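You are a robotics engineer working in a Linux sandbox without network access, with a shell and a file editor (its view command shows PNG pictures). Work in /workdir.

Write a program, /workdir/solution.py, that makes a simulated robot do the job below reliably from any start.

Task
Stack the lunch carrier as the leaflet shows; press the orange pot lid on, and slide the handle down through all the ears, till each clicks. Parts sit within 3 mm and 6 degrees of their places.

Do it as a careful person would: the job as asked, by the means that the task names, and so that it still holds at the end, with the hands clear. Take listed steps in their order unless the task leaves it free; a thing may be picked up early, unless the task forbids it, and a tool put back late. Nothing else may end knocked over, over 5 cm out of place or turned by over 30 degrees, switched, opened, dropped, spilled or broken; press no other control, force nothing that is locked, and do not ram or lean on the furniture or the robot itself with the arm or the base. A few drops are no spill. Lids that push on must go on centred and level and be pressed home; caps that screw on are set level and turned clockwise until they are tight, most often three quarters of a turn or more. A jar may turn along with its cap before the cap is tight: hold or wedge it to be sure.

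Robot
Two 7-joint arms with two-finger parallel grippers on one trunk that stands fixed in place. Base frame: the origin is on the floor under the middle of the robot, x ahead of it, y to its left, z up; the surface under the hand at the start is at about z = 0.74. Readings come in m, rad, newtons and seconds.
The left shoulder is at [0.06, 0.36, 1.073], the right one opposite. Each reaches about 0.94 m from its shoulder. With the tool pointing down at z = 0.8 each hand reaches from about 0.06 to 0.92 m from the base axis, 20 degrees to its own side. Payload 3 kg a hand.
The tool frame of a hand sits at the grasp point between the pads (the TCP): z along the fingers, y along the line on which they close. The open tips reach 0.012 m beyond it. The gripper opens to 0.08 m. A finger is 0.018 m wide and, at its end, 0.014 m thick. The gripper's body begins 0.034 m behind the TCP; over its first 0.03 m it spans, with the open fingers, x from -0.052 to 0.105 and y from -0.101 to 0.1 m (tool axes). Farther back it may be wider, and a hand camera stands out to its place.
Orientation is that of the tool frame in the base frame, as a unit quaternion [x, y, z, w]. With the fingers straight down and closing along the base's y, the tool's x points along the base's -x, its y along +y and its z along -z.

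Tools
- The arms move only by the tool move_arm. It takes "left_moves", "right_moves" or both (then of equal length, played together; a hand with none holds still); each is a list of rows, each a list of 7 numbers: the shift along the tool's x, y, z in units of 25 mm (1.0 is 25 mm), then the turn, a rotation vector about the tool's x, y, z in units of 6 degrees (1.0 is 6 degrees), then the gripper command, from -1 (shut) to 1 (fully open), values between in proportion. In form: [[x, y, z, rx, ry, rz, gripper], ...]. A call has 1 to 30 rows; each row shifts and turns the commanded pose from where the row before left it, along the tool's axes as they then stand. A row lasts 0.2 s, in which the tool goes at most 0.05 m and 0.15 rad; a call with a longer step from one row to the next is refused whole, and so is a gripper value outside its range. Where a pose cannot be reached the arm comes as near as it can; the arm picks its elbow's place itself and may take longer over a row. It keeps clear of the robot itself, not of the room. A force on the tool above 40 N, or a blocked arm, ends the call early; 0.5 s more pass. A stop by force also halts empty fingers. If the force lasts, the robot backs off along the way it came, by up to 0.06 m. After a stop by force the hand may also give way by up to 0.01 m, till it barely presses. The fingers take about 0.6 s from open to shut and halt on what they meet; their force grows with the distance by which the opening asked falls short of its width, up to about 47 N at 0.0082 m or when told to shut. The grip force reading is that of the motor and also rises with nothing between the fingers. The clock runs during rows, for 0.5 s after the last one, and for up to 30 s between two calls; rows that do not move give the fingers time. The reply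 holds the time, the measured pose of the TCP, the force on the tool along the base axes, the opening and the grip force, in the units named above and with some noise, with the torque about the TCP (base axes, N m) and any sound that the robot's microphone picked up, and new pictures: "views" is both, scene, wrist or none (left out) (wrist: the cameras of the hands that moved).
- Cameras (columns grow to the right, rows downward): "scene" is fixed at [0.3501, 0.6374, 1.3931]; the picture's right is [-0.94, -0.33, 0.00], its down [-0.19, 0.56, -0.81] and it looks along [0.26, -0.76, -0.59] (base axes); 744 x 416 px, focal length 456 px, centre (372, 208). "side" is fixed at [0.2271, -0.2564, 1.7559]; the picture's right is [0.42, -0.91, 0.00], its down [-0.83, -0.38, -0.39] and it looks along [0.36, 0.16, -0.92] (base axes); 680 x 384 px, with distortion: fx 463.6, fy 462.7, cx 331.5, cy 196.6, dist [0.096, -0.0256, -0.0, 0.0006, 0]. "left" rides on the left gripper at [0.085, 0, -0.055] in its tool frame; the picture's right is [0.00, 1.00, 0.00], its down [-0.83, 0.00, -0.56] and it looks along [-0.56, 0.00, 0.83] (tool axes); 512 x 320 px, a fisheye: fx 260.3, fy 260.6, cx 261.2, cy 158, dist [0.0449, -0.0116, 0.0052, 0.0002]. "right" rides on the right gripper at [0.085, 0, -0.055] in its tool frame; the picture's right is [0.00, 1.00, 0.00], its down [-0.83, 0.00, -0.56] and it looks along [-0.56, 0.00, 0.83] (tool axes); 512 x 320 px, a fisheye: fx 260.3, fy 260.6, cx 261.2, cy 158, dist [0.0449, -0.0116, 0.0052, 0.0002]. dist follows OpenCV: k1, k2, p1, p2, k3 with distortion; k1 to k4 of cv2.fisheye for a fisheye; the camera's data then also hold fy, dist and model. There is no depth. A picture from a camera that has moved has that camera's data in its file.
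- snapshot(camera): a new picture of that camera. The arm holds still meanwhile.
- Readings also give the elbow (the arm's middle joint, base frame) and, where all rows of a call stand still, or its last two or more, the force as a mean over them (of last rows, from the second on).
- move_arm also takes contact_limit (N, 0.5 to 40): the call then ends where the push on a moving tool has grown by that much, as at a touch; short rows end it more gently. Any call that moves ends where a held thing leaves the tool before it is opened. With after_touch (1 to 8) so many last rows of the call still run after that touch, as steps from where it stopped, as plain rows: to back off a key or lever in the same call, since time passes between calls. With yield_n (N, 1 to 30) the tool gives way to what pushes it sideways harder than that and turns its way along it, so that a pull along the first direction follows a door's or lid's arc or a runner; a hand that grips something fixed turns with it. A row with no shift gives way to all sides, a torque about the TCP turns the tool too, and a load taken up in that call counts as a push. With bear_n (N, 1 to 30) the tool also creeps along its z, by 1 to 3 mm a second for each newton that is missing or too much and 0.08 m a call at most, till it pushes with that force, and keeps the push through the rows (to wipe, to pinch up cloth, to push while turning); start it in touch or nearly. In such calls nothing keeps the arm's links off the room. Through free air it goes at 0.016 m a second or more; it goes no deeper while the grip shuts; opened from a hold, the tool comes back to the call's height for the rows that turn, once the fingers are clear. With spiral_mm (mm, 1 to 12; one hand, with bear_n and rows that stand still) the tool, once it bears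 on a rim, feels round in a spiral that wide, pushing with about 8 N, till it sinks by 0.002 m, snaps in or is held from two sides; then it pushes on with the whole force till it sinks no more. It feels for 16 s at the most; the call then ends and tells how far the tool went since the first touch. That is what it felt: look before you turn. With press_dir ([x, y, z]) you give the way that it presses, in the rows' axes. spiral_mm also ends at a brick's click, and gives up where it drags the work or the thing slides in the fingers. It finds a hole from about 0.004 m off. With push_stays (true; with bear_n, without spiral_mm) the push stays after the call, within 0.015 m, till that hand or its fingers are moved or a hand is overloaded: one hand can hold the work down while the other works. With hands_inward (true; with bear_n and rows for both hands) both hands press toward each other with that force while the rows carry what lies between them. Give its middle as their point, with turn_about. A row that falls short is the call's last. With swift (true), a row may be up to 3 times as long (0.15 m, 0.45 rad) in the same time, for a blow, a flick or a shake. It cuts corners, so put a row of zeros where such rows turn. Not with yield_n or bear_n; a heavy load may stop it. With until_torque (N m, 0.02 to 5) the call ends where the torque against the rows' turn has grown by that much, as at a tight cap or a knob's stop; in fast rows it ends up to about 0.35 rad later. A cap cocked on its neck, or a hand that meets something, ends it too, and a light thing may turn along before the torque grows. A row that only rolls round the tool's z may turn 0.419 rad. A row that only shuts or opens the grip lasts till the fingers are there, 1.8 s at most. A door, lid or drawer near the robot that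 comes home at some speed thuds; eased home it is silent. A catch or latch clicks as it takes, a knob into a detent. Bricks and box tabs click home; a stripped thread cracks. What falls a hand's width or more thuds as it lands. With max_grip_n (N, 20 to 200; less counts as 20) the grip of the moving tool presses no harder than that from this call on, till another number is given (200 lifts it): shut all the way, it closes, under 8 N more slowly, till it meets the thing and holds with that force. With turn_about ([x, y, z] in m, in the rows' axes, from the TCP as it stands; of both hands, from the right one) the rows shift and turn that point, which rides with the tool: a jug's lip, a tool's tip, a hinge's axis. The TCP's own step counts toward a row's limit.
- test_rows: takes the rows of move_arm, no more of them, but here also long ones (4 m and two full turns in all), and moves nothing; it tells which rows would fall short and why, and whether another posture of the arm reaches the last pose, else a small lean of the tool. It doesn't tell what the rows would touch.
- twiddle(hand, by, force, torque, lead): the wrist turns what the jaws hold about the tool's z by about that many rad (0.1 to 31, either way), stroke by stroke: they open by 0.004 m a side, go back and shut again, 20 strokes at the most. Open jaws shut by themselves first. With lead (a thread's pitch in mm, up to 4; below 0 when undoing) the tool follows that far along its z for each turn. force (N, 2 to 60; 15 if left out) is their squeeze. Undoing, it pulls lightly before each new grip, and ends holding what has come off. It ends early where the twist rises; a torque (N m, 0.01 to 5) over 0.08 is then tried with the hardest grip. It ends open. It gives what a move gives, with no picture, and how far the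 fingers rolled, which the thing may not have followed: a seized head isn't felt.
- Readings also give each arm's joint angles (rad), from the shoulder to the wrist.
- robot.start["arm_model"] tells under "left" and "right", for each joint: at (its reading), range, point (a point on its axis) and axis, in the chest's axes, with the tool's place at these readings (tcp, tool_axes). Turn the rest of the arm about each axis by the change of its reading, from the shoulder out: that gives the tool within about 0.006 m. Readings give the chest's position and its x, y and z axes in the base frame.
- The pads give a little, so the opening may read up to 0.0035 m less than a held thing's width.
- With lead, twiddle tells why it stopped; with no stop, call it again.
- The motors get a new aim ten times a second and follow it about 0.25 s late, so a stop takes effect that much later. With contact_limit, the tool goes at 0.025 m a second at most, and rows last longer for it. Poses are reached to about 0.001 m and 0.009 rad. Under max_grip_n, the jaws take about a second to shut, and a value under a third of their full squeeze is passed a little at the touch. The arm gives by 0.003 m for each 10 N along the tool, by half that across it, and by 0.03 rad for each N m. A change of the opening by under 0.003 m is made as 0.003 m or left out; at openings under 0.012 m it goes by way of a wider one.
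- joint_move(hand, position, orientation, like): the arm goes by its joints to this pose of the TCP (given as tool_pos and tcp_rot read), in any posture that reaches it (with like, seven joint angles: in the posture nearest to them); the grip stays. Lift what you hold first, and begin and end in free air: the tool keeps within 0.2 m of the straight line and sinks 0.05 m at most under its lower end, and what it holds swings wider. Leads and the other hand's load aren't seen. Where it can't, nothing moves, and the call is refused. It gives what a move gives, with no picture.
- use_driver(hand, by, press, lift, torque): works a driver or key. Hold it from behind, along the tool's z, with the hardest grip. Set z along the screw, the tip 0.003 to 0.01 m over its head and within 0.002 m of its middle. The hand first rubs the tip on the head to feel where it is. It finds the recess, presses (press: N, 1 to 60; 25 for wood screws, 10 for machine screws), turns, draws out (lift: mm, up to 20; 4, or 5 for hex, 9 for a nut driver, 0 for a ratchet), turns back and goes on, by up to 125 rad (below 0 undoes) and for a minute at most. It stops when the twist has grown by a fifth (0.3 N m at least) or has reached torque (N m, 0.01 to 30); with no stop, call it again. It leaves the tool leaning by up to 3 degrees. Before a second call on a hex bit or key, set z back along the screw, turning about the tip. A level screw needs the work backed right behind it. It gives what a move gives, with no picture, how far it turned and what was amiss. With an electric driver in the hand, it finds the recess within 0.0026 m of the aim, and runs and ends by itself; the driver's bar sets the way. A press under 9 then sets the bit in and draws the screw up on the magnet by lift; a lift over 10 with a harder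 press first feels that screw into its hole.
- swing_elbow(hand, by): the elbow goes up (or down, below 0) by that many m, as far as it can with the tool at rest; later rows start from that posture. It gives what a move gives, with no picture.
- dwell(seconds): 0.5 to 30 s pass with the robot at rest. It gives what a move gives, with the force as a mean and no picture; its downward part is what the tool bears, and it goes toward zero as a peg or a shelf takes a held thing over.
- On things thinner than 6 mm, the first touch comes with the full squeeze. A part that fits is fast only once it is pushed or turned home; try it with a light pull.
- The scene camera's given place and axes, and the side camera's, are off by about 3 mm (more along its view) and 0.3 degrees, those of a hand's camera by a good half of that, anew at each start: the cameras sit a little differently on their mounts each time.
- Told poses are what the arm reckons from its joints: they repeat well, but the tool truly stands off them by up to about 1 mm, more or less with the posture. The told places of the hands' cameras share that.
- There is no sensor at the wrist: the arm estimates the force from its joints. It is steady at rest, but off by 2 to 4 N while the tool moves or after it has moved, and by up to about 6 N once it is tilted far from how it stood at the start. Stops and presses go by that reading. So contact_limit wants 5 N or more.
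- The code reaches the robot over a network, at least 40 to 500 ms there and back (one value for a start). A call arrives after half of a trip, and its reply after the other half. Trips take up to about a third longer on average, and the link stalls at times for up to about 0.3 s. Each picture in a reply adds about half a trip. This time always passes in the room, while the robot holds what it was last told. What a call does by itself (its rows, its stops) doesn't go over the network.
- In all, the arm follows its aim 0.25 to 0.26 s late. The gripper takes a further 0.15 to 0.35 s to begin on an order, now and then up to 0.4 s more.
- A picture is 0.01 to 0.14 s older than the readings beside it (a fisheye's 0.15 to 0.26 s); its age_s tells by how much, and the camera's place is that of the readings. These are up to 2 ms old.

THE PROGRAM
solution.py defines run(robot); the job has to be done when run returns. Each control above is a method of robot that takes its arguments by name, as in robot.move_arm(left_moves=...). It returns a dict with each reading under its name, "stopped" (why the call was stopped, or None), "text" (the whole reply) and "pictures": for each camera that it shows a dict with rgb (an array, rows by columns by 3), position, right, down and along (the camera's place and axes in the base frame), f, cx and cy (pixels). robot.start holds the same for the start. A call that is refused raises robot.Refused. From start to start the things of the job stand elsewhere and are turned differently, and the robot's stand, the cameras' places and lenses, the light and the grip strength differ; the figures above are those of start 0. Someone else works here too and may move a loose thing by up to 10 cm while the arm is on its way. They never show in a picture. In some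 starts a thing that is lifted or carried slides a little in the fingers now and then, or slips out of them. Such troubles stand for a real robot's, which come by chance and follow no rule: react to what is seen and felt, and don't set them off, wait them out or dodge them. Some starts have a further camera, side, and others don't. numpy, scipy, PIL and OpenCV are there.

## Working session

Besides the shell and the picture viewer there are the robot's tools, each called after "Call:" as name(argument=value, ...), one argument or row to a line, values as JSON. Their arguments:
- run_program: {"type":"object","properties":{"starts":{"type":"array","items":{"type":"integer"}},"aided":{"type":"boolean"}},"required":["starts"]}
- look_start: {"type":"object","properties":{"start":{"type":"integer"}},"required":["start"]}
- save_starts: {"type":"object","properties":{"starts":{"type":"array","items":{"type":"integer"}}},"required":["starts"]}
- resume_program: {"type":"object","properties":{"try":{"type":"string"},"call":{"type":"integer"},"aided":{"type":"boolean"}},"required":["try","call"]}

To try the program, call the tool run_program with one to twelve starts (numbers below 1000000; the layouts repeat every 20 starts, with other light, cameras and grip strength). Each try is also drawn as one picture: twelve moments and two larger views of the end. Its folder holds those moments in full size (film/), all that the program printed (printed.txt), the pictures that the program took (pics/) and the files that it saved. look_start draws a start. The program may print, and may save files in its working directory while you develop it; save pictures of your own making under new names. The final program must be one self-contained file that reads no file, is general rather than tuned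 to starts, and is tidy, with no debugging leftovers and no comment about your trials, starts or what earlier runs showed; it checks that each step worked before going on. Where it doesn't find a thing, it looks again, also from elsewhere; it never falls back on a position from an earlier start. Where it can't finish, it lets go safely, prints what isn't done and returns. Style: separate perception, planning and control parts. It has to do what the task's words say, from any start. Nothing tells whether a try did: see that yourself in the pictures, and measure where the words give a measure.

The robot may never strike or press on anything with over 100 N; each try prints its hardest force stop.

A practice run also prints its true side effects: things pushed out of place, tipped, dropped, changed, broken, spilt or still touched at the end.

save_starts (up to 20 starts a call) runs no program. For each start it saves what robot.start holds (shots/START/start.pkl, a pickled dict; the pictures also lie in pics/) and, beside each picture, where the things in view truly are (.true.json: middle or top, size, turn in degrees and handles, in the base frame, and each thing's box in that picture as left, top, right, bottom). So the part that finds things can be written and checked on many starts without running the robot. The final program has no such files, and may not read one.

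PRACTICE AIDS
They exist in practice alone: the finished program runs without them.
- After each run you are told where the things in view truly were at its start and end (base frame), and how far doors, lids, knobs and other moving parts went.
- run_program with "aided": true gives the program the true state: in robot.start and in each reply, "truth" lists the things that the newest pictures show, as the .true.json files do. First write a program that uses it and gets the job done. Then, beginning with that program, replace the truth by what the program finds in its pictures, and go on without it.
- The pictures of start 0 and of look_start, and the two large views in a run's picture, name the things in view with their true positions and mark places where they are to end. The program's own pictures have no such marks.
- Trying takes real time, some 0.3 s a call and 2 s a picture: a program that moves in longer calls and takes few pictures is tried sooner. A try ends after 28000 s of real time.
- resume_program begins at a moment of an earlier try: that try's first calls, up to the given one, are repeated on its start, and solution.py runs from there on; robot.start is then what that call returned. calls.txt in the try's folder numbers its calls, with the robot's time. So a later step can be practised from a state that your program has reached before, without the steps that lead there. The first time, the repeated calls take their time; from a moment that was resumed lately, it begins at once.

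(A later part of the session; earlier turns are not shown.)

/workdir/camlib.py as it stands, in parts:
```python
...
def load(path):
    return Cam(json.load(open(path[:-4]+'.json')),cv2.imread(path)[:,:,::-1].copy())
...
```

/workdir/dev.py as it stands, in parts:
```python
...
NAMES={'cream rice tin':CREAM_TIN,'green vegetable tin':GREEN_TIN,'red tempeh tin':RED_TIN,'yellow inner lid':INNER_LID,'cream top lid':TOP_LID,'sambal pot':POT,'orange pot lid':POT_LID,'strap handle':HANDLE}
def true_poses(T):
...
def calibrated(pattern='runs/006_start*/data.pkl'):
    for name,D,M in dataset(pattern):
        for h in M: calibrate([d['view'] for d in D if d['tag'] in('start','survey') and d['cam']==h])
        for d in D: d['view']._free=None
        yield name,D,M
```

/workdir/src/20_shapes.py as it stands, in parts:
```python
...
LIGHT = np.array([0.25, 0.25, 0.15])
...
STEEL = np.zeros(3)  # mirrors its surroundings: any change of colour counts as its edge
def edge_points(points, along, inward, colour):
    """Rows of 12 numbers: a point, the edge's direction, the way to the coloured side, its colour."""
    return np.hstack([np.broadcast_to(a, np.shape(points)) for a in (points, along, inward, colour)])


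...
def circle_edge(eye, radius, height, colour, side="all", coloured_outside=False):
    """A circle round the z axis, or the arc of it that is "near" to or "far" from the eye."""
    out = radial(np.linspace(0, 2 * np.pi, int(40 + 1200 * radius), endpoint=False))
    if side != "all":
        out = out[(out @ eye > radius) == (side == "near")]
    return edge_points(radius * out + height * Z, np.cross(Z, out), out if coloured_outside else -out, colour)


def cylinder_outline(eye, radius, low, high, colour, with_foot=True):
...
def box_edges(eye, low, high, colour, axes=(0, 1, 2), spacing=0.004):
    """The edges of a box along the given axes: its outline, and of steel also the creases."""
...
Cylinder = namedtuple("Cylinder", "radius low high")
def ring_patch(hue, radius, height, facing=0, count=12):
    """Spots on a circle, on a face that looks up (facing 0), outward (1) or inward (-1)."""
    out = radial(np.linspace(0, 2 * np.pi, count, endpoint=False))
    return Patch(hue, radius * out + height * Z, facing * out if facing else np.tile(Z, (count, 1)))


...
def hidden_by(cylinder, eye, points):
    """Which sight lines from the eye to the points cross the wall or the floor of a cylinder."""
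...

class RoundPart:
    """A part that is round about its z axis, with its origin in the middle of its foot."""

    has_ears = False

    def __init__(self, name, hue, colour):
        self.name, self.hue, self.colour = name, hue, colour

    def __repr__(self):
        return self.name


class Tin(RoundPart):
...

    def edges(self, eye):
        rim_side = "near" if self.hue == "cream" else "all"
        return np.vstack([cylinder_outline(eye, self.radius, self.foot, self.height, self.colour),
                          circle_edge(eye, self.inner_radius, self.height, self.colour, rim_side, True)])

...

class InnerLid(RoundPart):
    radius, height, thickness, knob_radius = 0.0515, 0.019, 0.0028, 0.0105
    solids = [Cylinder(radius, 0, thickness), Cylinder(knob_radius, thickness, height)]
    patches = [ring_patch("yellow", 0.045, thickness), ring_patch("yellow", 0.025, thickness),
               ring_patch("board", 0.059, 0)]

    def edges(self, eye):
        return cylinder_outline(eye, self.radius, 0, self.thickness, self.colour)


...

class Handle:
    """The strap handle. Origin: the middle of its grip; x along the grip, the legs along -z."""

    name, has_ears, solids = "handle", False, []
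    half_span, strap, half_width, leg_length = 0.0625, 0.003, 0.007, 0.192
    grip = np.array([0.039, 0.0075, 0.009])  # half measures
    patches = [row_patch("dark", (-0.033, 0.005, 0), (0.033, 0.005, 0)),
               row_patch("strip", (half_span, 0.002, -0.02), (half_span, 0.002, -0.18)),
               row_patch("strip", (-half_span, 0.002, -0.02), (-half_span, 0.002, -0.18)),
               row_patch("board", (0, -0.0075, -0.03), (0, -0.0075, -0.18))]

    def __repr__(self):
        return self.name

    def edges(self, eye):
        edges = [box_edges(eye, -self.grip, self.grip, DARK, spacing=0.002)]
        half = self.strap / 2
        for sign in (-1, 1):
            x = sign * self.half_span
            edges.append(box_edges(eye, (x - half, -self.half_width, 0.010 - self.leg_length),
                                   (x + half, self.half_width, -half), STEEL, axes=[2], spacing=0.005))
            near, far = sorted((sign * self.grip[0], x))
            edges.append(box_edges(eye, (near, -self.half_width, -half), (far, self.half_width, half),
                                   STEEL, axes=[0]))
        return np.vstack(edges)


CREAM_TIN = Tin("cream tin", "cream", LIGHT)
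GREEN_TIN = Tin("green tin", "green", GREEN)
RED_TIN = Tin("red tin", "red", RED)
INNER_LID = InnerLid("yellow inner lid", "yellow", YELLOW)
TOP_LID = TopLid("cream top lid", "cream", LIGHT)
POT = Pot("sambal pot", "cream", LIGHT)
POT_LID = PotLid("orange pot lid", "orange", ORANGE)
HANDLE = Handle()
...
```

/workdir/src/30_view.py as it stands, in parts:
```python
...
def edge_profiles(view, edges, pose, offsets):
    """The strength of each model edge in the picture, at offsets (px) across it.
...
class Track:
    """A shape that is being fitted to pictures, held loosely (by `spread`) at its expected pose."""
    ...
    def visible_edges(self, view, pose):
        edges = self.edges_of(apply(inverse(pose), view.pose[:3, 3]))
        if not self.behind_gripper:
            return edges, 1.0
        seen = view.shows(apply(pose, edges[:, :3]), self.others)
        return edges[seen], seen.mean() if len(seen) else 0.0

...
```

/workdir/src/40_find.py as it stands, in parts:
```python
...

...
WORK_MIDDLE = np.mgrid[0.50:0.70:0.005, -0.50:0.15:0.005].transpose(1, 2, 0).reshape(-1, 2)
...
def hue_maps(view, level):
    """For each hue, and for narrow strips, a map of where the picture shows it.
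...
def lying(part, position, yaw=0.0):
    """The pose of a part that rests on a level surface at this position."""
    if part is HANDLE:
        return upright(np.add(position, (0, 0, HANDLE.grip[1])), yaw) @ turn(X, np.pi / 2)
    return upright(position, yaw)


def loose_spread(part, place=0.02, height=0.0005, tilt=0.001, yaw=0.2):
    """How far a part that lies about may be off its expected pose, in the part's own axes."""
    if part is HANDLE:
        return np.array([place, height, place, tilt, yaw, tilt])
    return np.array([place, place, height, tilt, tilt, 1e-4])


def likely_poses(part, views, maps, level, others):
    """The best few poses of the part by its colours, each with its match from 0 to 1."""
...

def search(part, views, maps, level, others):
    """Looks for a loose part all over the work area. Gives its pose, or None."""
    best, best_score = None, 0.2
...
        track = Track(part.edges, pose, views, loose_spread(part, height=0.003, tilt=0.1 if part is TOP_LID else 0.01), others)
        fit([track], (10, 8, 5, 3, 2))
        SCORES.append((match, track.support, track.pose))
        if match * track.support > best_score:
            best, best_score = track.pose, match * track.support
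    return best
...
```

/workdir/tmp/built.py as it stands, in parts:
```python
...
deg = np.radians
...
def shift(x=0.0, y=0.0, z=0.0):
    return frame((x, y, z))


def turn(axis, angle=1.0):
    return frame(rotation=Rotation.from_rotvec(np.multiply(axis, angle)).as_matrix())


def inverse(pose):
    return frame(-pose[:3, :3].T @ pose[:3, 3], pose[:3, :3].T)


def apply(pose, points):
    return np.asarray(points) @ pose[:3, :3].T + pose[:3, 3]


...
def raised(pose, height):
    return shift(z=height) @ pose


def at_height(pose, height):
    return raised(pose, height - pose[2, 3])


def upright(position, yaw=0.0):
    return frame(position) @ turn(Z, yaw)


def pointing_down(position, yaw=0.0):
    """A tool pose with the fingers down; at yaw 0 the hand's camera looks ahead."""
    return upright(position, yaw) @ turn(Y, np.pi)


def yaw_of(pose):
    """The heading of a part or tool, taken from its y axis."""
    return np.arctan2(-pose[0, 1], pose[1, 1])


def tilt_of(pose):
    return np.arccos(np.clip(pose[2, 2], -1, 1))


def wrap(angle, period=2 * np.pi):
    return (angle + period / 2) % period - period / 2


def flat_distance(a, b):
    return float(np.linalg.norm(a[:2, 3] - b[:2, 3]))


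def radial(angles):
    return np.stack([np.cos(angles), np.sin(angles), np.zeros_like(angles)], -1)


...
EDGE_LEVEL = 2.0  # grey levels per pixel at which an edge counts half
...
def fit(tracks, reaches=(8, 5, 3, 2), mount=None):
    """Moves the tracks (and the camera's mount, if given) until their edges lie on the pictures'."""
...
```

View /workdir/tmp/a.png

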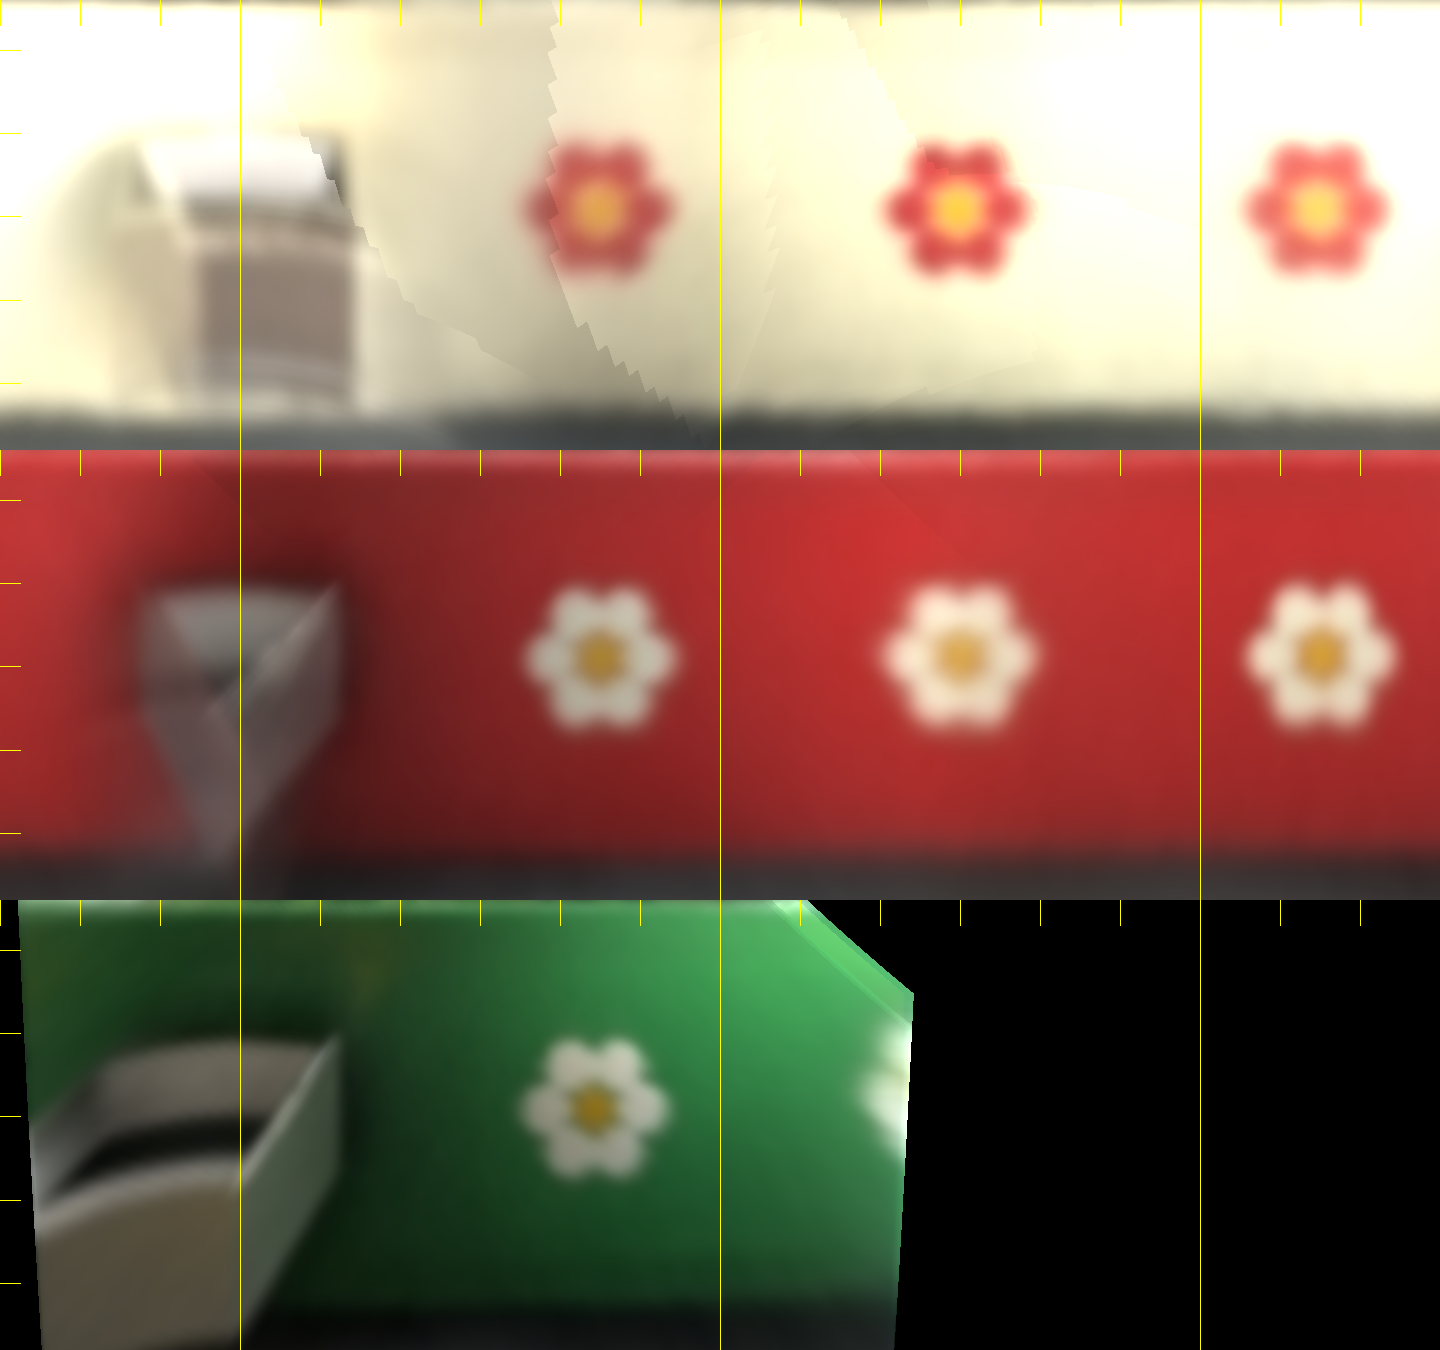

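```bash
cd /workdir
python - <<'E'
s=open('src/20_shapes.py').read()
a=s.index('class RoundPart'); b=s.index('class InnerLid')
s=s[:a]+'''def flower_edges(radius, height, colour):
    """The petals' rims of the flowers that stand every 45 degrees between a tin's ears."""
    centre, petal, rim = (a.ravel() for a in np.meshgrid(deg([45, 90, 135, 225, 270, 315]),
                                                        deg(np.arange(0, 360, 60)), deg([-50, -17, 17, 50])))
    spot = 0.0058 * radial(petal) + 0.0034 * radial(petal + rim)
    out = radial(centre + spot[:, 0] / radius)
    away = np.cos(petal + rim)[:, None] * np.cross(Z, out) + np.sin(petal + rim)[:, None] * Z
    return edge_points(radius * out + (height + spot[:, 1:2]) * Z, np.cross(out, away), -away, colour)


class RoundPart:
    """A part that is round about its z axis, with its origin in the middle of its foot."""

    has_ears = False

    def __init__(self, name, hue, colour):
        self.name, self.hue, self.colour = name, hue, colour

    def __repr__(self):
        return self.name

    def edges(self, eye):
        return self.outline(eye)


class Tin(RoundPart):
    """A tin, with its ears on its x axis."""

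    radius, height, inner_radius, foot = 0.055, 0.054, 0.0524, 0.008
    ear_reach, ear_half_width, ear_low, ear_high = 0.0705, 0.0127, 0.0255, 0.0415
    solids = [Cylinder(radius, foot, height)]
    has_ears = True

    def __init__(self, name, hue, colour):
        super().__init__(name, hue, colour)
        self.flowers = flower_edges(self.radius, 0.031, -LIGHT if hue == "cream" else LIGHT)
        self.patches = [ring_patch(hue, self.radius, 0.013, 1), ring_patch(hue, self.radius, 0.047, 1),
                        ring_patch("cream", self.inner_radius, 0.047, -1), ring_patch("board", 0.064, 0, 1)]

    def outline(self, eye):
        rim_side = "near" if self.hue == "cream" else "all"
        return np.vstack([cylinder_outline(eye, self.radius, self.foot, self.height, self.colour),
                          circle_edge(eye, self.inner_radius, self.height, self.colour, rim_side, True)])

    def flowers_seen(self, eye):
        sight = eye - self.flowers[:, :3]
        facing = (sight[:, :2] * self.flowers[:, :2]).sum(1) / self.radius
        return self.flowers[facing > 0.12 * np.linalg.norm(sight, axis=1)]

    def edges(self, eye):
        return np.vstack([self.outline(eye), self.flowers_seen(eye)])

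    def marks(self, eye):
        """The edges that tell how the tin is turned: those of its flowers and ears."""
        ears = []
        for sign in (-1, 1):
            near, far = sorted((sign * self.radius, sign * self.ear_reach))
            low, high = (near, -self.ear_half_width, self.ear_low), (far, self.ear_half_width, self.ear_high)
            ears.append(box_edges(eye, low, high, STEEL))
        ears = np.vstack(ears)
        clear_of_wall = abs(ears[:, 0]) > self.radius + 0.0015
        behind = hidden_by(Cylinder(self.radius + 0.001, 0, self.height), eye, ears[:, :3])
        return np.vstack([ears[clear_of_wall & ~behind], self.flowers_seen(eye)])


'''+s[b:]
a=s.index('class InnerLid'); b=s.index('class Handle')
s=s[:a]+s[a:b].replace('def edges','def outline')+s[b:]
s=s.replace('''                                   STEEL, axes=[0]))
        return np.vstack(edges)
''','''                                   STEEL, axes=[0]))
        return np.vstack(edges)

    outline = edges
''')
open('src/20_shapes.py','w').write(s)
s=open('src/40_find.py').read()
s=s.replace("track = Track(part.edges, pose, views, loose_spread","track = Track(part.outline, pose, views, loose_spread")
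s=s.replace("return np.array([place, place, height, tilt, tilt, 1e-4])","return np.array([place, place, height, tilt, tilt, yaw])")
s=s.replace('''def search(''','''def turned_right(tin, pose, views, others):
    """The tin's pose, turned about its axis to where its ears and flowers show best."""
    def evidence(turned):
        track, strengths = Track(tin.marks, turned, views, None, others), [np.zeros(1)]
        for view in views:
            edges = track.visible_edges(view, turned)[0]
            if len(edges):
                strengths.append(edge_profiles(view, edges, turned, np.array([-0.7, 0, 0.7]))[0].max(1))
        strengths = np.concatenate(strengths)
        return np.mean(strengths / (abs(strengths) + 3 * EDGE_LEVEL))

    poses = [pose @ turn(Z, angle) for angle in deg(np.arange(0, 180, 2))]
    EVID[:] = [evidence(p) for p in poses]
    return max(poses, key=evidence)
EVID=[]


def search(''')
open('src/40_find.py','w').write(s)
E
cat > t15.py <<'E'
from dev import *
import time
for name,D,M in calibrated():
    S=[d for d in D if d['tag']=='survey']; out=name
    for p in (CREAM_TIN,GREEN_TIN,RED_TIN):
      for G in [S]+[[d] for d in D if NAMES.get(d['tag']) is p]:
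        V=[d['view'] for d in G]; T=G[0]['poses'][p]; o=[(q,U) for q,U in G[0]['poses'].items() if q is not p]
        t=Track(p.outline,T,V,loose_spread(p,height=0.003),o); fit([t])
        U=turned_right(p,t.pose,V,o); e=np.array(EVID); k=e.argmax(); far=e[abs(wrap(np.arange(90)-k,90))>8].max()
        t=Track(p.edges,U,V,loose_spread(p,height=0.003),o); fit([t],(3,2))
        out+=f' {"S" if G is S else "h"} {np.degrees(wrap(yaw_of(t.pose)-yaw_of(T),np.pi)):.1f} {e.max():.2f}/{far:.2f}'
      out+=' |'
    print(out,flush=True)
E
time python t15.py
```

```text
006_start20 S -0.5 0.48/0.36 h -0.4 0.62/0.36 h -0.3 0.60/0.39 | S -1.3 0.60/0.41 h -0.1 0.64/0.26 | S -0.3 0.54/0.36 h 0.3 0.61/0.40 |
006_start21 S 0.1 0.48/0.34 h -0.2 0.55/0.35 h -0.3 0.49/0.38 | S 0.4 0.56/0.42 h 0.0 0.62/0.24 | S 0.6 0.55/0.37 h 0.5 0.53/0.35 |
006_start22 S 0.6 0.49/0.33 h -0.4 0.59/0.35 h 0.1 0.53/0.37 | S 1.2 0.50/0.31 h 0.9 0.64/0.31 | S 1.4 0.52/0.36 h -0.0 0.69/0.43 |
006_start23 S -0.0 0.48/0.39 h 0.1 0.60/0.33 h -0.3 0.60/0.45 | S 0.4 0.58/0.29 h -0.5 0.67/0.29 | S 0.1 0.54/0.30 h -0.3 0.70/0.31 |
006_start24 S -0.7 0.49/0.40 h 0.2 0.57/0.33 h -0.2 0.57/0.44 | S -0.4 0.57/0.45 h -0.1 0.59/0.29 | S 0.2 0.51/0.38 h -0.1 0.62/0.41 |
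006_start25 S -0.4 0.43/0.34 h -0.2 0.58/0.28 h -0.5 0.57/0.40 | S -0.3 0.54/0.46 h 0.1 0.58/0.23 | S -0.6 0.55/0.39 h 0.2 0.61/0.25 |
006_start26 S -0.3 0.50/0.44 h -0.0 0.60/0.34 h -0.5 0.55/0.45 | S -0.0 0.59/0.39 h 0.4 0.62/0.23 | S 0.8 0.53/0.31 h 0.6 0.65/0.25 |
006_start27 S -0.8 0.48/0.34 h 0.3 0.58/0.33 h 0.3 0.56/0.43 | S -2.4 0.52/0.39 h -0.0 0.64/0.26 | S -1.4 0.56/0.42 h -0.4 0.66/0.49 |
006_start28 S -0.3 0.47/0.34 h 0.3 0.59/0.32 h 0.2 0.50/0.35 | S 0.4 0.56/0.42 h 0.5 0.59/0.37 | S -0.6 0.52/0.41 h -0.3 0.65/0.42 |
006_start29 S -1.5 0.38/0.28 h 0.6 0.54/0.31 h 0.3 0.52/0.40 | S 0.1 0.52/0.30 h -0.2 0.60/0.24 | S 0.1 0.52/0.35 h -1.4 0.51/0.35 |
006_start32 S -4.5 0.36/0.30 h -0.1 0.52/0.31 h -0.1 0.58/0.34 | S -1.4 0.46/0.24 h 0.1 0.57/0.27 | S -1.3 0.50/0.32 h -0.1 0.49/0.20 |
006_start34 S -0.7 0.42/0.38 h 0.2 0.57/0.30 h -0.4 0.52/0.41 | S -0.2 0.52/0.36 h 0.5 0.58/0.22 | S 0.1 0.47/0.35 h -0.1 0.51/0.33 |
real	1m45.214s
user	1m44.971s
sys	0m0.190s
```

```bash
cd /workdir && cat > t16.py <<'E'
from dev import *
import json
SH={'left':np.array([0.06,0.36]),'right':np.array([0.06,-0.36])}
for i in range(20):
    T={}
    for f in glob.glob(f'shots/{i}/pics/*.true.json'):
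        for t in json.load(open(f))['things']: T[t['name']]=t
    c={n:np.array(t['centre'][:2]) for n,t in T.items()}; b=c['cream rice tin']
    d=lambda n:round(np.linalg.norm(c[n]-b)*1000) if n in c else -1
    R=lambda n,s:round(np.linalg.norm(c[n]-SH[s])*1000) if n in c else -1
    print(i,'base',b*1000,int(T['cream rice tin']['yaw']),'R',R('cream rice tin','right'),'L',R('cream rice tin','left'),'| pot',d('sambal pot'),'or',d('orange pot lid'),'h',d('strap handle'),int(T['strap handle']['yaw']),'gr',d('green vegetable tin'),'| R: g',R('green vegetable tin','right'),'y',R('yellow inner lid','right'),'top',R('cream top lid','right'),'h',R('strap handle','right'),'L: y',R('yellow inner lid','left'),'g',R('green vegetable tin','left'))
s=pickle.load(open('shots/0/start.pkl','rb')); print(s['arm_model']['right']); print([k for k in s])
E
python t16.py
```

```text
0 base [ 686. -252.] 72 R 635 L 875 | pot 178 or 126 h 187 -90 gr 265 | R: g 720 y 843 top 721 h 541 L: y 674 g 707
1 base [ 656. -118.] -10 R 643 L 764 | pot 153 or 169 h 209 -90 gr 240 | R: g 759 y 866 top 751 h 512 L: y 593 g 632
2 base [ 544. -288.] 88 R 489 L 809 | pot 174 or 124 h 168 -91 gr 271 | R: g 619 y 717 top 624 h 446 L: y 564 g 641
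3 base [ 590. -180.] -90 R 560 L 757 | pot 121 or 110 h 232 -90 gr 205 | R: g 689 y 785 top 743 h 502 L: y 604 g 668
4 base [768. -93.] 93 R 757 L 841 | pot 207 or 214 h 244 -90 gr 212 | R: g 828 y 964 top 855 h 604 L: y 718 g 719
5 base [742. -50.] -89 R 749 L 796 | pot 126 or 124 h 233 -89 gr 204 | R: g 885 y 981 top 864 h 660 L: y 723 g 753
6 base [ 710. -149.] 99 R 683 L 826 | pot 220 or 152 h 284 -89 gr 167 | R: g 724 y 813 top 760 h 556 L: y 645 g 709
7 base [609. -93.] 117 R 610 L 712 | pot 212 or 178 h 239 -90 gr 214 | R: g 711 y 852 top 768 h 453 L: y 550 g 577
8 base [ 659. -145.] 174 R 636 L 783 | pot 232 or 188 h 193 -91 gr 267 | R: g 750 y 859 top 769 h 499 L: y 583 g 623
9 base [ 602. -276.] -105 R 548 L 836 | pot 170 or 153 h 189 -90 gr 248 | R: g 663 y 782 top 681 h 510 L: y 651 g 695
10 base [ 551. -110.] -85 R 551 L 680 | pot 168 or 153 h 187 -90 gr 251 | R: g 723 y 837 top 750 h 453 L: y 526 g 568
11 base [ 668. -164.] -89 R 639 L 803 | pot 250 or 183 h 195 -90 gr 273 | R: g 739 y 846 top 781 h 496 L: y 581 g 626
12 base [ 542. -201.] -176 R 508 L 740 | pot 125 or 122 h 211 -90 gr 225 | R: g 648 y 750 top 673 h 453 L: y 557 g 625
13 base [ 680. -157.] 107 R 652 L 807 | pot 183 or 172 h 216 -90 gr 224 | R: g 762 y 858 top 790 h 554 L: y 646 g 696
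14 base [ 752. -187.] -88 R 713 L 882 | pot 137 or 213 h 260 -89 gr 190 | R: g 758 y 871 top 707 h 604 L: y 727 g 757
15 base [ 645. -121.] -175 R 632 L 757 | pot 120 or 165 h 252 -88 gr 196 | R: g 783 y 842 top 747 h 558 L: y 632 g 726
16 base [ 674. -210.] -93 R 632 L 838 | pot 190 or 174 h 223 -91 gr 240 | R: g 700 y 799 top 671 h 501 L: y 612 g 671
17 base [ 742. -134.] 87 R 718 L 842 | pot 157 or 153 h 281 -90 gr 158 | R: g 787 y 874 top 730 h 613 L: y 711 g 765
18 base [ 618. -178.] 91 R 587 L 775 | pot 150 or 148 h 234 -90 gr 193 | R: g 691 y 787 top 697 h 498 L: y 599 g 676
19 base [640. -80.] -90 R 644 L 728 | pot 109 or 112 h 232 -90 gr 180 | R: g 770 y 891 top 855 h 552 L: y 631 g 674
{'at': [-0.17139, -0.28065, 0.00436, 2.43334, 0.0014, 0.9896, -0.16773], 'range': [[-2.86234, 2.86234], [-1.72788, 1.72788], [-2.86234, 2.86234], [0.10472, 3.03687], [-2.86234, 2.86234], [-0.57596, 3.12414], [-3.64774, 2.07694]], 'point': [[0.06, -0.36, 0.0], [0.06, -0.36, 0.0], [-0.0262, -0.3451, 0.3036], [0.0519, -0.3582, 0.3265], [0.4129, -0.4193, 0.1844], [0.4129, -0.4193, 0.1844], [0.4996, -0.434, 0.0773]], 'axis': [[0.0, 0.0, 1.0], [0.1705, 0.9854, 0.0], [-0.2729, 0.0472, 0.9609], [0.1664, 0.9861, -0.0012], [0.8237, -0.1397, -0.5495], [0.1671, 0.9859, 0.0], [-0.0006, 0.0001, -1.0]], 'slides': [False, False, False, False, False, False, False], 'tcp': [0.4996, -0.434, -0.0227], 'tool_axes': [[-1.0, 0.0003, 0.0006], [0.0003, 1.0, 0.0001], [-0.0006, 0.0001, -1.0]]}
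['stopped', 'text', 'time', 'left_tool_pos', 'left_tcp_rot', 'left_ft_force', 'left_ft_torque', 'left_opening', 'left_grasp_force', 'left_joint angles', 'left_elbow', 'right_tool_pos', 'right_tcp_rot', 'right_ft_force', 'right_ft_torque', 'right_opening', 'right_grasp_force', 'right_joint angles', 'right_elbow', 'chest position', 'chest axes', 'pictures', 'arm_model']
```

```bash
cd /workdir && python - <<'E'
s=open('src/40_find.py').read()
s=s.replace('''    poses = [pose @ turn(Z, angle) for angle in deg(np.arange(0, 180, 2))]
    EVID[:] = [evidence(p) for p in poses]
    return max(poses, key=evidence)
EVID=[]
''','''    return max((pose @ turn(Z, angle) for angle in deg(np.arange(-90, 90, 2))), key=evidence)
''')
a=s.index('def search(')
s=s[:a]+'''def search(part, views, maps, level, others, level_spread):
    """Looks all over the work area for a part that rests at this level. Gives its pose, or None."""
    best, best_score = None, 0.33
    for pose, match in likely_poses(part, views, maps, level, others):
        spread = loose_spread(part, height=level_spread, tilt=0.1 if part is TOP_LID else 0.01)
        track = Track(part.outline, pose, views, spread, others)
        fit([track], (10, 8, 5, 3, 2))
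        if match * track.support / part.clearness > best_score:
            best, best_score = track.pose, match * track.support / part.clearness
    return turned_right(part, best, views, others) if best is not None and part.has_ears else best


def refit(part, poses, views, spread, others):
    """Fits a part to the pictures, starting from each of the poses in turn until one fits well."""
    best = None
    for pose in poses:
        track = Track(part.outline, pose, views, spread, others)
        fit([track], (12, 8, 5, 3))
        track.edges_of = part.edges
        fit([track], (6, 3, 2, 1.5))
        if best is None or track.support > best.support:
            best = track
        if best.support > 0.85 * part.clearness:
            break
    return best


def is_sound(track, part):
    """Whether enough of the part's edges are in view and were found."""
    return track.share > 0.2 and track.support > 0.6 * part.clearness
'''
open('src/40_find.py','w').write(s)

s=open('src/20_shapes.py').read()
s=s.replace('''    has_ears = False

    def __init__(self, name, hue, colour):
        self.name, self.hue, self.colour = name, hue, colour
''','''    has_ears = False
    clearness = 0.9  # the share of its edges that a good picture shows

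    def __init__(self, name, hue, colour):
        self.name, self.hue, self.colour = name, hue, colour
''')
s=s.replace('''        super().__init__(name, hue, colour)
''','''        super().__init__(name, hue, colour)
        self.clearness = 0.85 if hue == "cream" else 0.72
''')
s=s.replace('''name, has_ears, solids = "handle", False, []''','''name, has_ears, solids, clearness = "handle", False, [], 0.62''')
s+='''
# What each part rests on; how high its foot lies over that part's foot once it is seated,
# and when it first meets the rim that takes it.
Seat = namedtuple("Seat", "support height entry")
SEATS = {GREEN_TIN: Seat(CREAM_TIN, 0.048, 0.054),
         INNER_LID: Seat(GREEN_TIN, 0.028, 0.054),
         RED_TIN: Seat(GREEN_TIN, 0.048, 0.054),
         POT: Seat(RED_TIN, 0.003, 0.016),
         POT_LID: Seat(POT, 0.020, 0.0275),
         TOP_LID: Seat(RED_TIN, 0.048, 0.054)}
'''
open('src/20_shapes.py','w').write(s)
E
cat > src/45_scene.py <<'E'


class Scene:
    """What is known of the parts: where each one is, and which of them are in the stack."""

    SEARCH_ORDER = [INNER_LID, TOP_LID, GREEN_TIN, RED_TIN, POT_LID, CREAM_TIN, POT, HANDLE]

    def __init__(self):
        self.poses, self.stack, self.levels = {}, [CREAM_TIN], []

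    @property
    def level(self):
        """The height of the board; until it is measured, a little over that of the table."""
        return float(np.median(self.levels)) if self.levels else 0.75

    def others(self, *parts):
        return [(part, pose) for part, pose in self.poses.items() if part not in parts]

    def loose(self):
        return [part for part in self.SEARCH_ORDER if part not in self.stack or self.stack == [part]]

    def survey(self, views):
        """Finds the stack and all loose parts in pictures from above. Gives the parts that it misses."""
        maps = [hue_maps(view, self.level) for view in views]
        if len(self.stack) > 1 and not self.find_stack(views, maps):
            return [CREAM_TIN]
        for part in self.loose():
            self.poses.pop(part, None)
        for part in self.loose():
            pose = search(part, views, maps, self.level, self.others(), 0.003 if self.levels else 0.01)
            if pose is not None:
                self.poses[part] = pose
        feet = [pose[2, 3] for part, pose in self.poses.items() if part.has_ears or part is INNER_LID]
        if feet and not self.levels:
            self.levels.append(np.median(feet))
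        return [part for part in self.loose() if part not in self.poses]

    def find_stack(self, views, maps):
        """Finds the top of the stack, and takes the rest of it along if it has been shifted."""
        top = [part for part in self.stack if part.has_ears or part is TOP_LID][-1]
        before = self.poses[top]
        track = refit(top, [before], views, loose_spread(top, height=0.002), self.others(top))
        if is_sound(track, top) and flat_distance(track.pose, before) < 0.006:
            return True
        now = search(top, views, maps, before[2, 3], [], 0.002)
        if now is None:
            return False
        turned = wrap(yaw_of(now) - yaw_of(before), np.pi) if top.has_ears else 0.0
        motion = upright([*now[:2, 3], 0], turned) @ shift(*-before[:2, 3])
        for part in self.stack:
            self.poses[part] = motion @ self.poses[part]
        return True

    def measure_loose(self, part, view):
        """Measures a loose part in a close picture. False if it is not near where it was."""
        tilt = 0.1 if part is TOP_LID or tilt_of(self.poses[part]) > deg(2) and part is not HANDLE else 0.005
        spread, others = loose_spread(part, height=0.002, tilt=tilt), self.others(part)
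        start = self.poses[part]
        if tilt < 0.1:
            start = lying(part, [*start[:2, 3], self.level], yaw_of(start @ turn(X, -np.pi / 2) if part is HANDLE else start))
        track = refit(part, [start], [view], spread, others)
        if is_sound(track, part) and part.has_ears:
            track = refit(part, [turned_right(part, track.pose, [view], others)], [view], spread, others)
        if not is_sound(track, part):
            return False
        self.poses[part] = track.pose
        if part.has_ears and tilt < 0.1:
            self.levels.append(track.pose[2, 3])
        return True

    def measure_stacked(self, part, views, held=()):
        """Measures a part that stands level in the stack. False if it is not near where it was."""
        before = self.poses[part]
        spread = loose_spread(part, place=0.004, height=0.0003, tilt=0.001, yaw=0.05)
        track = refit(part, [upright(before[:3, 3], yaw_of(before))], views, spread, self.others(part) + list(held))
        if not is_sound(track, part):
            return False
        for other in self.stack:
            self.poses[other] = shift(*(track.pose - before)[:2, 3]) @ self.poses[other]
        self.poses[part] = at_height(track.pose, before[2, 3])
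        return True

    def measure_placed(self, part, pose, view):
        """The pose of a part that was let go near this pose, however it has settled, or None."""
        spread = np.array([0.005, 0.005, 0.004, 0.05, 0.05, 0.05])
        track = refit(part, [pose, raised(pose, 0.005)], [view], spread, self.others(part))
        return track.pose if is_sound(track, part) else None


def held_pose(part, expected, view):
    """The pose of a held part in the tool frame, or None if the picture does not show it near there."""
    slides = [shift(z=0.004), shift(z=0.008), turn(Y, deg(7)), turn(Y, deg(-7))]
    poses = [view.tool @ slide @ expected for slide in [np.eye(4)] + slides]
    tilt = 0.03 if part.radius > 0.04 else 0.01
    track = refit(part, poses, [view], [0.002, 0.002, 0.002, tilt, tilt, 0.03], [])
    return inverse(view.tool) @ track.pose if is_sound(track, part) else None
E
cat > src/50_plan.py <<'E'


# =============================================================================
# Planning
# =============================================================================

# pose: the tool in the part's frame; open_to, let_go: openings before and after the hold;
# width: what the opening reads with the part held; force: the limit of the squeeze.
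Grasp = namedtuple("Grasp", "pose open_to let_go width force")
Plan = namedtuple("Plan", "cost side grasp goal")

FULL_GRIP, SOFT_GRIP = 200, 20
CAMERA_ROUND_RIM = deg(57.6)  # how far round a tin the camera stands from the fingers on its wall


def grasps_of(part):
    """The ways to hold a part: tins by the wall where a flower is in view, the rest by their middle."""
    if part is HANDLE:
        tool = shift(side_x := HANDLE.half_span, 0, -0.022)
        return []
    if part.has_ears:
        return [Grasp(pointing_down(0.0535 * radial(angle) + (part.height - 0.008) * Z, angle - sign * np.pi / 2),
                      0.026, 0.016, 0.003, FULL_GRIP)
                for angle in deg(np.arange(0, 360, 10)) for sign in (-1, 1)
                if abs(wrap(angle, np.pi)) > deg(38) and abs(wrap(angle + sign * CAMERA_ROUND_RIM, np.pi)) > deg(28)]
    height, *rest = {INNER_LID: (0.018, 0.050, 0.036, 0.021, FULL_GRIP),
                     TOP_LID: (0.030, 0.050, 0.036, 0.021, FULL_GRIP),
                     POT: (0.028, 0.060, 0.045, 0.037, SOFT_GRIP),
                     POT_LID: (0.0135, 0.062, 0.049, 0.042, SOFT_GRIP)}[part]
    return [Grasp(pointing_down(height * Z, yaw), *rest) for yaw in deg(np.arange(0, 360, 15))]


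def posts_of(part, pose):
    """Upright cylinders that cover a part: rows of x, y, radius and the height of the top."""
    if part is HANDLE:
        spots = [(x, 0, -z) for x in (-HANDLE.half_span, HANDLE.half_span) for z in np.arange(0, 0.2, 0.016)]
        spots += [(x, 0, 0) for x in np.arange(-0.048, 0.05, 0.016)]
        return np.array([(x, y, 0.010, z + 0.009) for x, y, z in apply(pose, spots)])
    lean = abs(np.sin(tilt_of(pose)))
    posts = [(*pose[:2, 3], s.radius, pose[2, 3] + s.high + lean * s.radius) for s in part.solids]
    if part.has_ears:
        ears = apply(pose, [(sign * 0.059, 0, part.ear_high) for sign in (-1, 1)])
        posts += [(x, y, 0.017, z) for x, y, z in ears]
    return np.array(posts)


def hand_blocks(opening):
    """The hand as blocks: their middle along the tool's x, half length, half width and lower face."""
    return np.array([(0, 0.010, opening / 2 + 0.015, -0.012), (0, 0.011, opening / 2 + 0.027, 0.008),
                     (0.0265, 0.0785, 0.101, 0.034)])


class Arm:
    """Where an arm reaches with ease."""

    def __init__(self, side, shoulder):
        self.side, self.shoulder, self.sign = side, np.asarray(shoulder), 1 if side == "left" else -1

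    def azimuth(self, tool):
        away = tool[:3, 3] - self.shoulder
        return np.arctan2(away[1], away[0])

    def roll(self, tool):
        """How far the tool is turned from the middle of the wrist's range."""
        return wrap(yaw_of(tool) - self.azimuth(tool) + self.sign * deg(45))

    def heading(self, tool):
        """The tool's yaw, counted the way that the wrist can turn."""
        return self.roll(tool) + self.azimuth(tool) - self.sign * deg(45)

    def stretch(self, tool):
        """The distance from the shoulder to the wrist."""
        away = tool[:3, 3] - 0.207 * tool[:3, 2] - self.shoulder
        along = away @ tool[:3, 2]
        return np.hypot(along, np.linalg.norm(away - along * tool[:3, 2]) - 0.088)

    def strain(self, tool):
        stretch = self.stretch(tool)
        if not 0.25 < stretch < 0.70 or abs(self.roll(tool)) > deg(140):
            return np.inf
        return 0.3 * (self.heading(tool) - self.azimuth(tool) / 2) ** 2 + 30 * max(0.0, stretch - 0.66)


class Planner:
    """Chooses hands, grasps and spots."""

    def __init__(self, arms, scene):
        self.arms, self.scene = arms, scene
        middles = np.float32([pose[:2, 3] for pose in scene.poses.values()])
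        self.known_board = cv2.convexHull(middles)
        self.back_edge = max((posts[:, 0] + posts[:, 2]).max() for posts in map(posts_of, *zip(*scene.others())))

    def posts(self, *skipped):
        return np.vstack([posts_of(*entry) for entry in self.scene.others(*skipped)] + [np.zeros((0, 4))])

    def clearance(self, tool, opening, posts):
        """The gap that the hand keeps when it comes down to this pose.

        It also keeps off the leaflet, which leans back behind the parts.
        """
        gaps, into = [0.05], inverse(pointing_down(tool[:3, 3], yaw_of(tool)))
        places = posts[:, :2] @ into[:2, :2].T + into[:2, 3]
        for middle, half_length, half_width, face in hand_blocks(opening):
            low = tool[2, 3] + face - 0.1 * np.sin(np.pi - tilt_of(tool)) * (face > 0.03)
            beyond = np.maximum(abs(places - (middle, 0)) - (half_length, half_width), 0)
            gaps += list(np.maximum(np.linalg.norm(beyond, axis=1) - posts[:, 2], low - posts[:, 3]))
            farthest = tool[0, 3] + middle * tool[0, 0] + half_length * abs(tool[0, 0]) + half_width * abs(tool[0, 1])
            gaps.append(self.back_edge + 0.03 + 0.6 * (low - self.scene.level) - farthest)
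        return min(gaps)

    def effort(self, side, tool, opening, posts):
        strain = self.arms[side].strain(tool)
        if strain == np.inf:
            return strain
        gap = self.clearance(tool, opening, posts)
        return np.inf if gap < -0.012 else strain + 40 * max(0.0, 0.025 - gap) + 600 * max(0.0, 0.002 - gap)

    def transfer(self, part, start, goal, sides=("right", "left")):
        """The easiest way for one hand to take the part from the start to the goal, or None."""
        def near(pose):
            stack = self.scene.stack
            in_stack = flat_distance(pose, self.scene.poses[CREAM_TIN]) < 0.03 and part is not CREAM_TIN
            return self.posts(part, *(stack if in_stack else ()))

        from_posts, to_posts, plans = near(start), near(goal), []
        goals = [goal @ turn(Z, yaw) for yaw in deg(np.arange(0, 360, 180 if part.has_ears else 15))]
        for side in sides:
            takes = [(self.effort(side, start @ g.pose, g.open_to, from_posts), g) for g in grasps_of(part)]
            for cost, grasp in takes if part.has_ears else [min(takes, key=lambda take: take[0])]:
                plans += [Plan(cost + self.effort(side, end @ grasp.pose, grasp.let_go, to_posts), side, grasp, end)
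                          for end in goals if cost < np.inf]
        best = min(plans, key=lambda plan: plan.cost, default=None)
        return best if best and best.cost < np.inf else None

    def free_spots(self, part):
        """Places on the board with room for the part, each with the gap to its nearest neighbour."""
        spots = np.array([spot for spot in WORK_AREA.reshape(WORK_GRID.shape)[::3, ::3].reshape(-1, 2)
                          if cv2.pointPolygonTest(self.known_board, tuple(spot), True) > 0.01])
        posts = self.posts(part)
        gaps = (np.linalg.norm(spots[:, None] - posts[:, :2], axis=2) - posts[:, 2]).min(1)
        gaps -= part.ear_reach if part.has_ears else part.radius
        return [(spot, gap) for spot, gap in zip(spots, gaps) if gap > 0.008]

    def route(self, part, goal):
        """The next leg of the part's way to the goal: all of it, or to a spot where it changes hands."""
        start = self.scene.poses[part]
        direct = self.transfer(part, start, goal)
        if direct and direct.cost < 5:
            return direct
        options = [direct] if direct else []
        spots = [(spot, gap) for spot, gap in self.free_spots(part)
                 if all(arm.strain(pointing_down([*spot, self.scene.level + 0.03])) < np.inf for arm in self.arms.values())]
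        for spot, gap in sorted(spots, key=lambda pair: -pair[1])[:12]:
            for yaw in deg([0, 45, 90, 135] if part.has_ears else [0]):
                halt = upright([*spot, self.scene.level], yaw)
                first, second = self.transfer(part, start, halt), self.transfer(part, halt, goal)
                if first and second:
                    options.append(first._replace(cost=first.cost + second.cost + 3 + 40 * max(0.0, 0.04 - gap)))
        return min(options, key=lambda plan: plan.cost, default=None)

    def base_pose(self):
        """Where the cream tin should stand: as it does if that will do, else as near to that as may be.

        The right hand has to reach it and to pass beside the stack for the small parts, and the
        ears have to point roughly ahead for that hand to bring the handle in from the side.
        """
        now, poses = self.scene.poses[CREAM_TIN], self.scene.poses
        room = {POT: 0.14, POT_LID: 0.14, GREEN_TIN: 0.16, RED_TIN: 0.17, INNER_LID: 0.16, TOP_LID: 0.16}
        handle = posts_of(HANDLE, poses[HANDLE])[:, :2]

        def drawback(spot):
            cramped = sum(max(0.0, gap - np.linalg.norm(spot - poses[part][:2, 3])) for part, gap in room.items())
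            cramped += max(0.0, 0.085 - np.linalg.norm(handle - spot, axis=1).min())
            stretch = self.arms["right"].stretch(pointing_down([*spot, self.scene.level + 0.03]))
            return 100 * cramped + 300 * max(0.0, stretch - 0.68)

        yaw = wrap(yaw_of(now), np.pi)
        if deg(-30) < yaw < deg(20) and drawback(now[:2, 3]) < 1:
            return None
        steps = [(spot, np.linalg.norm(spot - now[:2, 3])) for spot, _ in self.free_spots(CREAM_TIN)]
        spot, _ = min(steps + [(now[:2, 3], 0.0)],
                      key=lambda pair: drawback(pair[0]) + 20 * pair[1] + 150 * max(0.0, pair[1] - 0.042))
        return upright([*spot, self.scene.level], deg(-5))

    def travel_height(self, start, end, load, skipped):
        """How high the tool has to be on a straight way for what hangs `load` below it to pass."""
        posts, way = self.posts(*skipped), end[:2, 3] - start[:2, 3]
        share = np.clip((posts[:, :2] - start[:2, 3]) @ way / (way @ way + 1e-9), 0, 1)
        aside = np.linalg.norm(posts[:, :2] - start[:2, 3] - share[:, None] * way, axis=1) - posts[:, 2]
        return max([self.scene.level, *posts[aside < 0.15, 3]]) + load + 0.02
E
python - <<'E'
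s=open('/workdir/src/40_find.py').read()
s=s.replace("WORK_AREA = np.mgrid[0.28:0.96:0.005, -0.72:0.56:0.005].transpose(1, 2, 0).reshape(-1, 2)","WORK_GRID = np.mgrid[0.28:0.96:0.005, -0.72:0.56:0.005].transpose(1, 2, 0)\nWORK_AREA = WORK_GRID.reshape(-1, 2)")
open('/workdir/src/40_find.py','w').write(s)
s=open('/workdir/src/50_plan.py').read()
s=s.replace("WORK_AREA.reshape(WORK_GRID.shape)[::3, ::3]","WORK_GRID[::3, ::3]")
open('/workdir/src/50_plan.py','w').write(s)
E
cat > t17.py <<'E'
from dev import *
import json,time
arms={'left':Arm('left',[0.06,0.36,1.073]),'right':Arm('right',[0.06,-0.36,1.073])}
def layout(i):
    T={}
    for f in glob.glob(f'shots/{i}/pics/*.true.json'):
        for t in json.load(open(f))['things']: t['tilt']=0; T[t['name']]=t
    T['cream top lid']['foot_top_z'][0]=0.752
    return true_poses(T)
if __name__=='__main__':
  for i in range(20):
    sc=Scene(); sc.levels=[0.752]; sc.poses=layout(i); pl=Planner(arms,sc); t0=time.time()
    b=pl.base_pose(); out=f'{i} '
    if b is not None:
        p=pl.route(CREAM_TIN,b); out+=f'base {flat_distance(b,sc.poses[CREAM_TIN])*1000:.0f}mm '+(f'{p.side[0]}{p.cost:.1f}' if p else 'NONE'); sc.poses[CREAM_TIN]=b
    for part,seat in SEATS.items():
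        goal=raised(sc.poses[seat.support],seat.height); out+=f' | {part.name[:5]}'
        for k in range(3):
            p=pl.route(part,goal)
            if not p: out+=' NONE'; break
            out+=f' {p.side[0]}{p.cost:.1f}({np.degrees(arms[p.side].heading(sc.poses[part]@p.grasp.pose)):.0f},{np.degrees(arms[p.side].heading(p.goal@p.grasp.pose)):.0f})'; sc.poses[part]=p.goal
            if flat_distance(p.goal,goal)<0.001: break
        sc.poses[part]=goal; sc.stack.append(part)
    print(out,f'{time.time()-t0:.1f}s')
E
python t17.py
```

```text
0 base 0mm r0.3 | green r0.3(60,-35) | yello l3.0(-3,-15) r0.0(15,10) | red t r0.2(56,-35) | samba r0.1(-16,10) | orang r0.9(17,10) | cream r0.0(30,10) 0.6s
1  | green r0.4(70,-30) | yello l0.5(0,-25) | red t r0.3(65,-30) | samba r0.2(-32,5) | orang r0.1(38,5) | cream r0.3(23,5) 0.1s
2 base 0mm r0.4 | green r0.3(59,-35) | yello r0.0(14,10) | red t r0.0(23,5) | samba r0.2(-25,10) | orang r4.8(-11,10) | cream r0.0(30,10) 0.2s
3 base 0mm r0.4 | green r0.3(60,-35) | yello l0.3(-15,-20) | red t r0.3(63,-35) | samba l1.1(-47,-20) | orang r3.8(45,10) | cream r0.0(35,10) 0.2s
4 base 0mm r0.8 | green r2.1(-50,35) | yello l5.4(-6,0) r1.9(0,10) | red t r0.0(19,5) | samba r0.3(11,10) | orang r0.4(54,10) | cream l3.4(5,-15) r0.3(30,10) 1.0s
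5 base 0mm r0.6 | green l1.4(-39,-135) | yello l12.7(16,-60) r4.8(-60,10) | red t r0.9(-49,35) | samba r1.1(-39,10) | orang r0.6(38,10) | cream l3.1(-8,-15) r0.1(15,10) 0.6s
6 base 0mm r0.4 | green r0.4(61,-35) | yello l4.2(-14,-45) r1.1(30,10) | red t r0.3(61,-35) | samba r0.0(14,10) | orang r0.1(20,10) | cream r0.5(24,10) 0.3s
7 base 0mm l0.2 | green r0.3(60,-35) | yello l0.0(4,-20) | red t r0.0(28,15) | samba l0.0(-22,-20) | orang r0.0(14,10) | cream l0.0(-3,-20) 0.1s
8  | green r0.3(59,-36) | yello l1.1(-1,-21) | red t r0.1(7,-6) | samba r0.1(44,9) | orang r0.0(16,9) | cream r0.8(28,9) 0.1s
9 base 0mm r0.3 | green r0.3(60,-35) | yello l3.0(-16,-15) r0.0(15,10) | red t r0.1(-5,35) | samba r0.1(0,10) | orang r0.0(15,10) | cream r0.0(21,10) 0.4s
10 base 0mm l0.3 | green l0.3(40,-55) | yello l0.0(15,-20) | red t r0.3(70,-25) | samba l0.0(-21,-20) | orang r0.0(15,10) | cream l0.0(-1,-20) 0.1s
11 base 0mm r0.5 | green r0.3(60,-35) | yello l3.0(-0,-15) r0.0(0,10) | red t r0.2(64,-25) | samba r0.0(14,10) | orang r0.0(18,10) | cream r1.1(32,10) 0.4s
12 base 0mm l0.0 | green r0.3(60,-35) | yello l0.0(-15,-20) | red t l0.0(-36,-15) | samba l0.9(-37,-20) | orang r4.1(21,10) | cream r0.0(28,10) 0.1s
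13 base 0mm r0.3 | green r0.3(60,-35) | yello l4.7(0,-60) r1.4(30,10) | red t r0.1(-2,25) | samba r0.0(15,10) | orang r0.2(60,10) | cream l3.0(-6,-15) r0.0(30,10) 0.7s
14 base 0mm r0.5 | green r0.4(71,-25) | yello l4.2(-15,0) r0.8(15,10) | red t r0.2(60,-15) | samba r0.5(17,10) | orang r0.0(2,10) | cream r0.0(23,10) 0.4s
15 base 0mm r0.0 | green r0.3(-34,45) | yello l0.3(-13,-20) | red t r0.3(67,-25) | samba r7.5(-14,10) | orang r0.0(17,10) | cream r0.1(21,10) 0.6s
16 base 0mm r0.5 | green r0.4(59,-35) | yello l3.8(-1,-45) r0.7(45,10) | red t r0.3(-24,45) | samba r0.3(-41,10) | orang r0.0(3,10) | cream r0.0(26,10) 0.5s
17 base 0mm r0.5 | green r0.4(-50,35) | yello l4.0(0,15) r0.9(15,10) | red t r0.2(-16,45) | samba r0.0(10,10) | orang r0.3(63,10) | cream r0.0(24,10) 0.4s
18 base 0mm r0.3 | green r0.0(12,5) | yello l0.8(-15,-20) | red t l0.0(-19,-5) | samba r0.3(-41,10) | orang r0.2(50,10) | cream r0.0(28,10) 0.1s
19 base 0mm r0.5 | green r0.4(-36,45) | yello l0.0(-0,-20) | red t r0.2(63,-15) | samba NONE | orang r1.9(49,10) | cream l0.0(-8,-20) 0.4s
```

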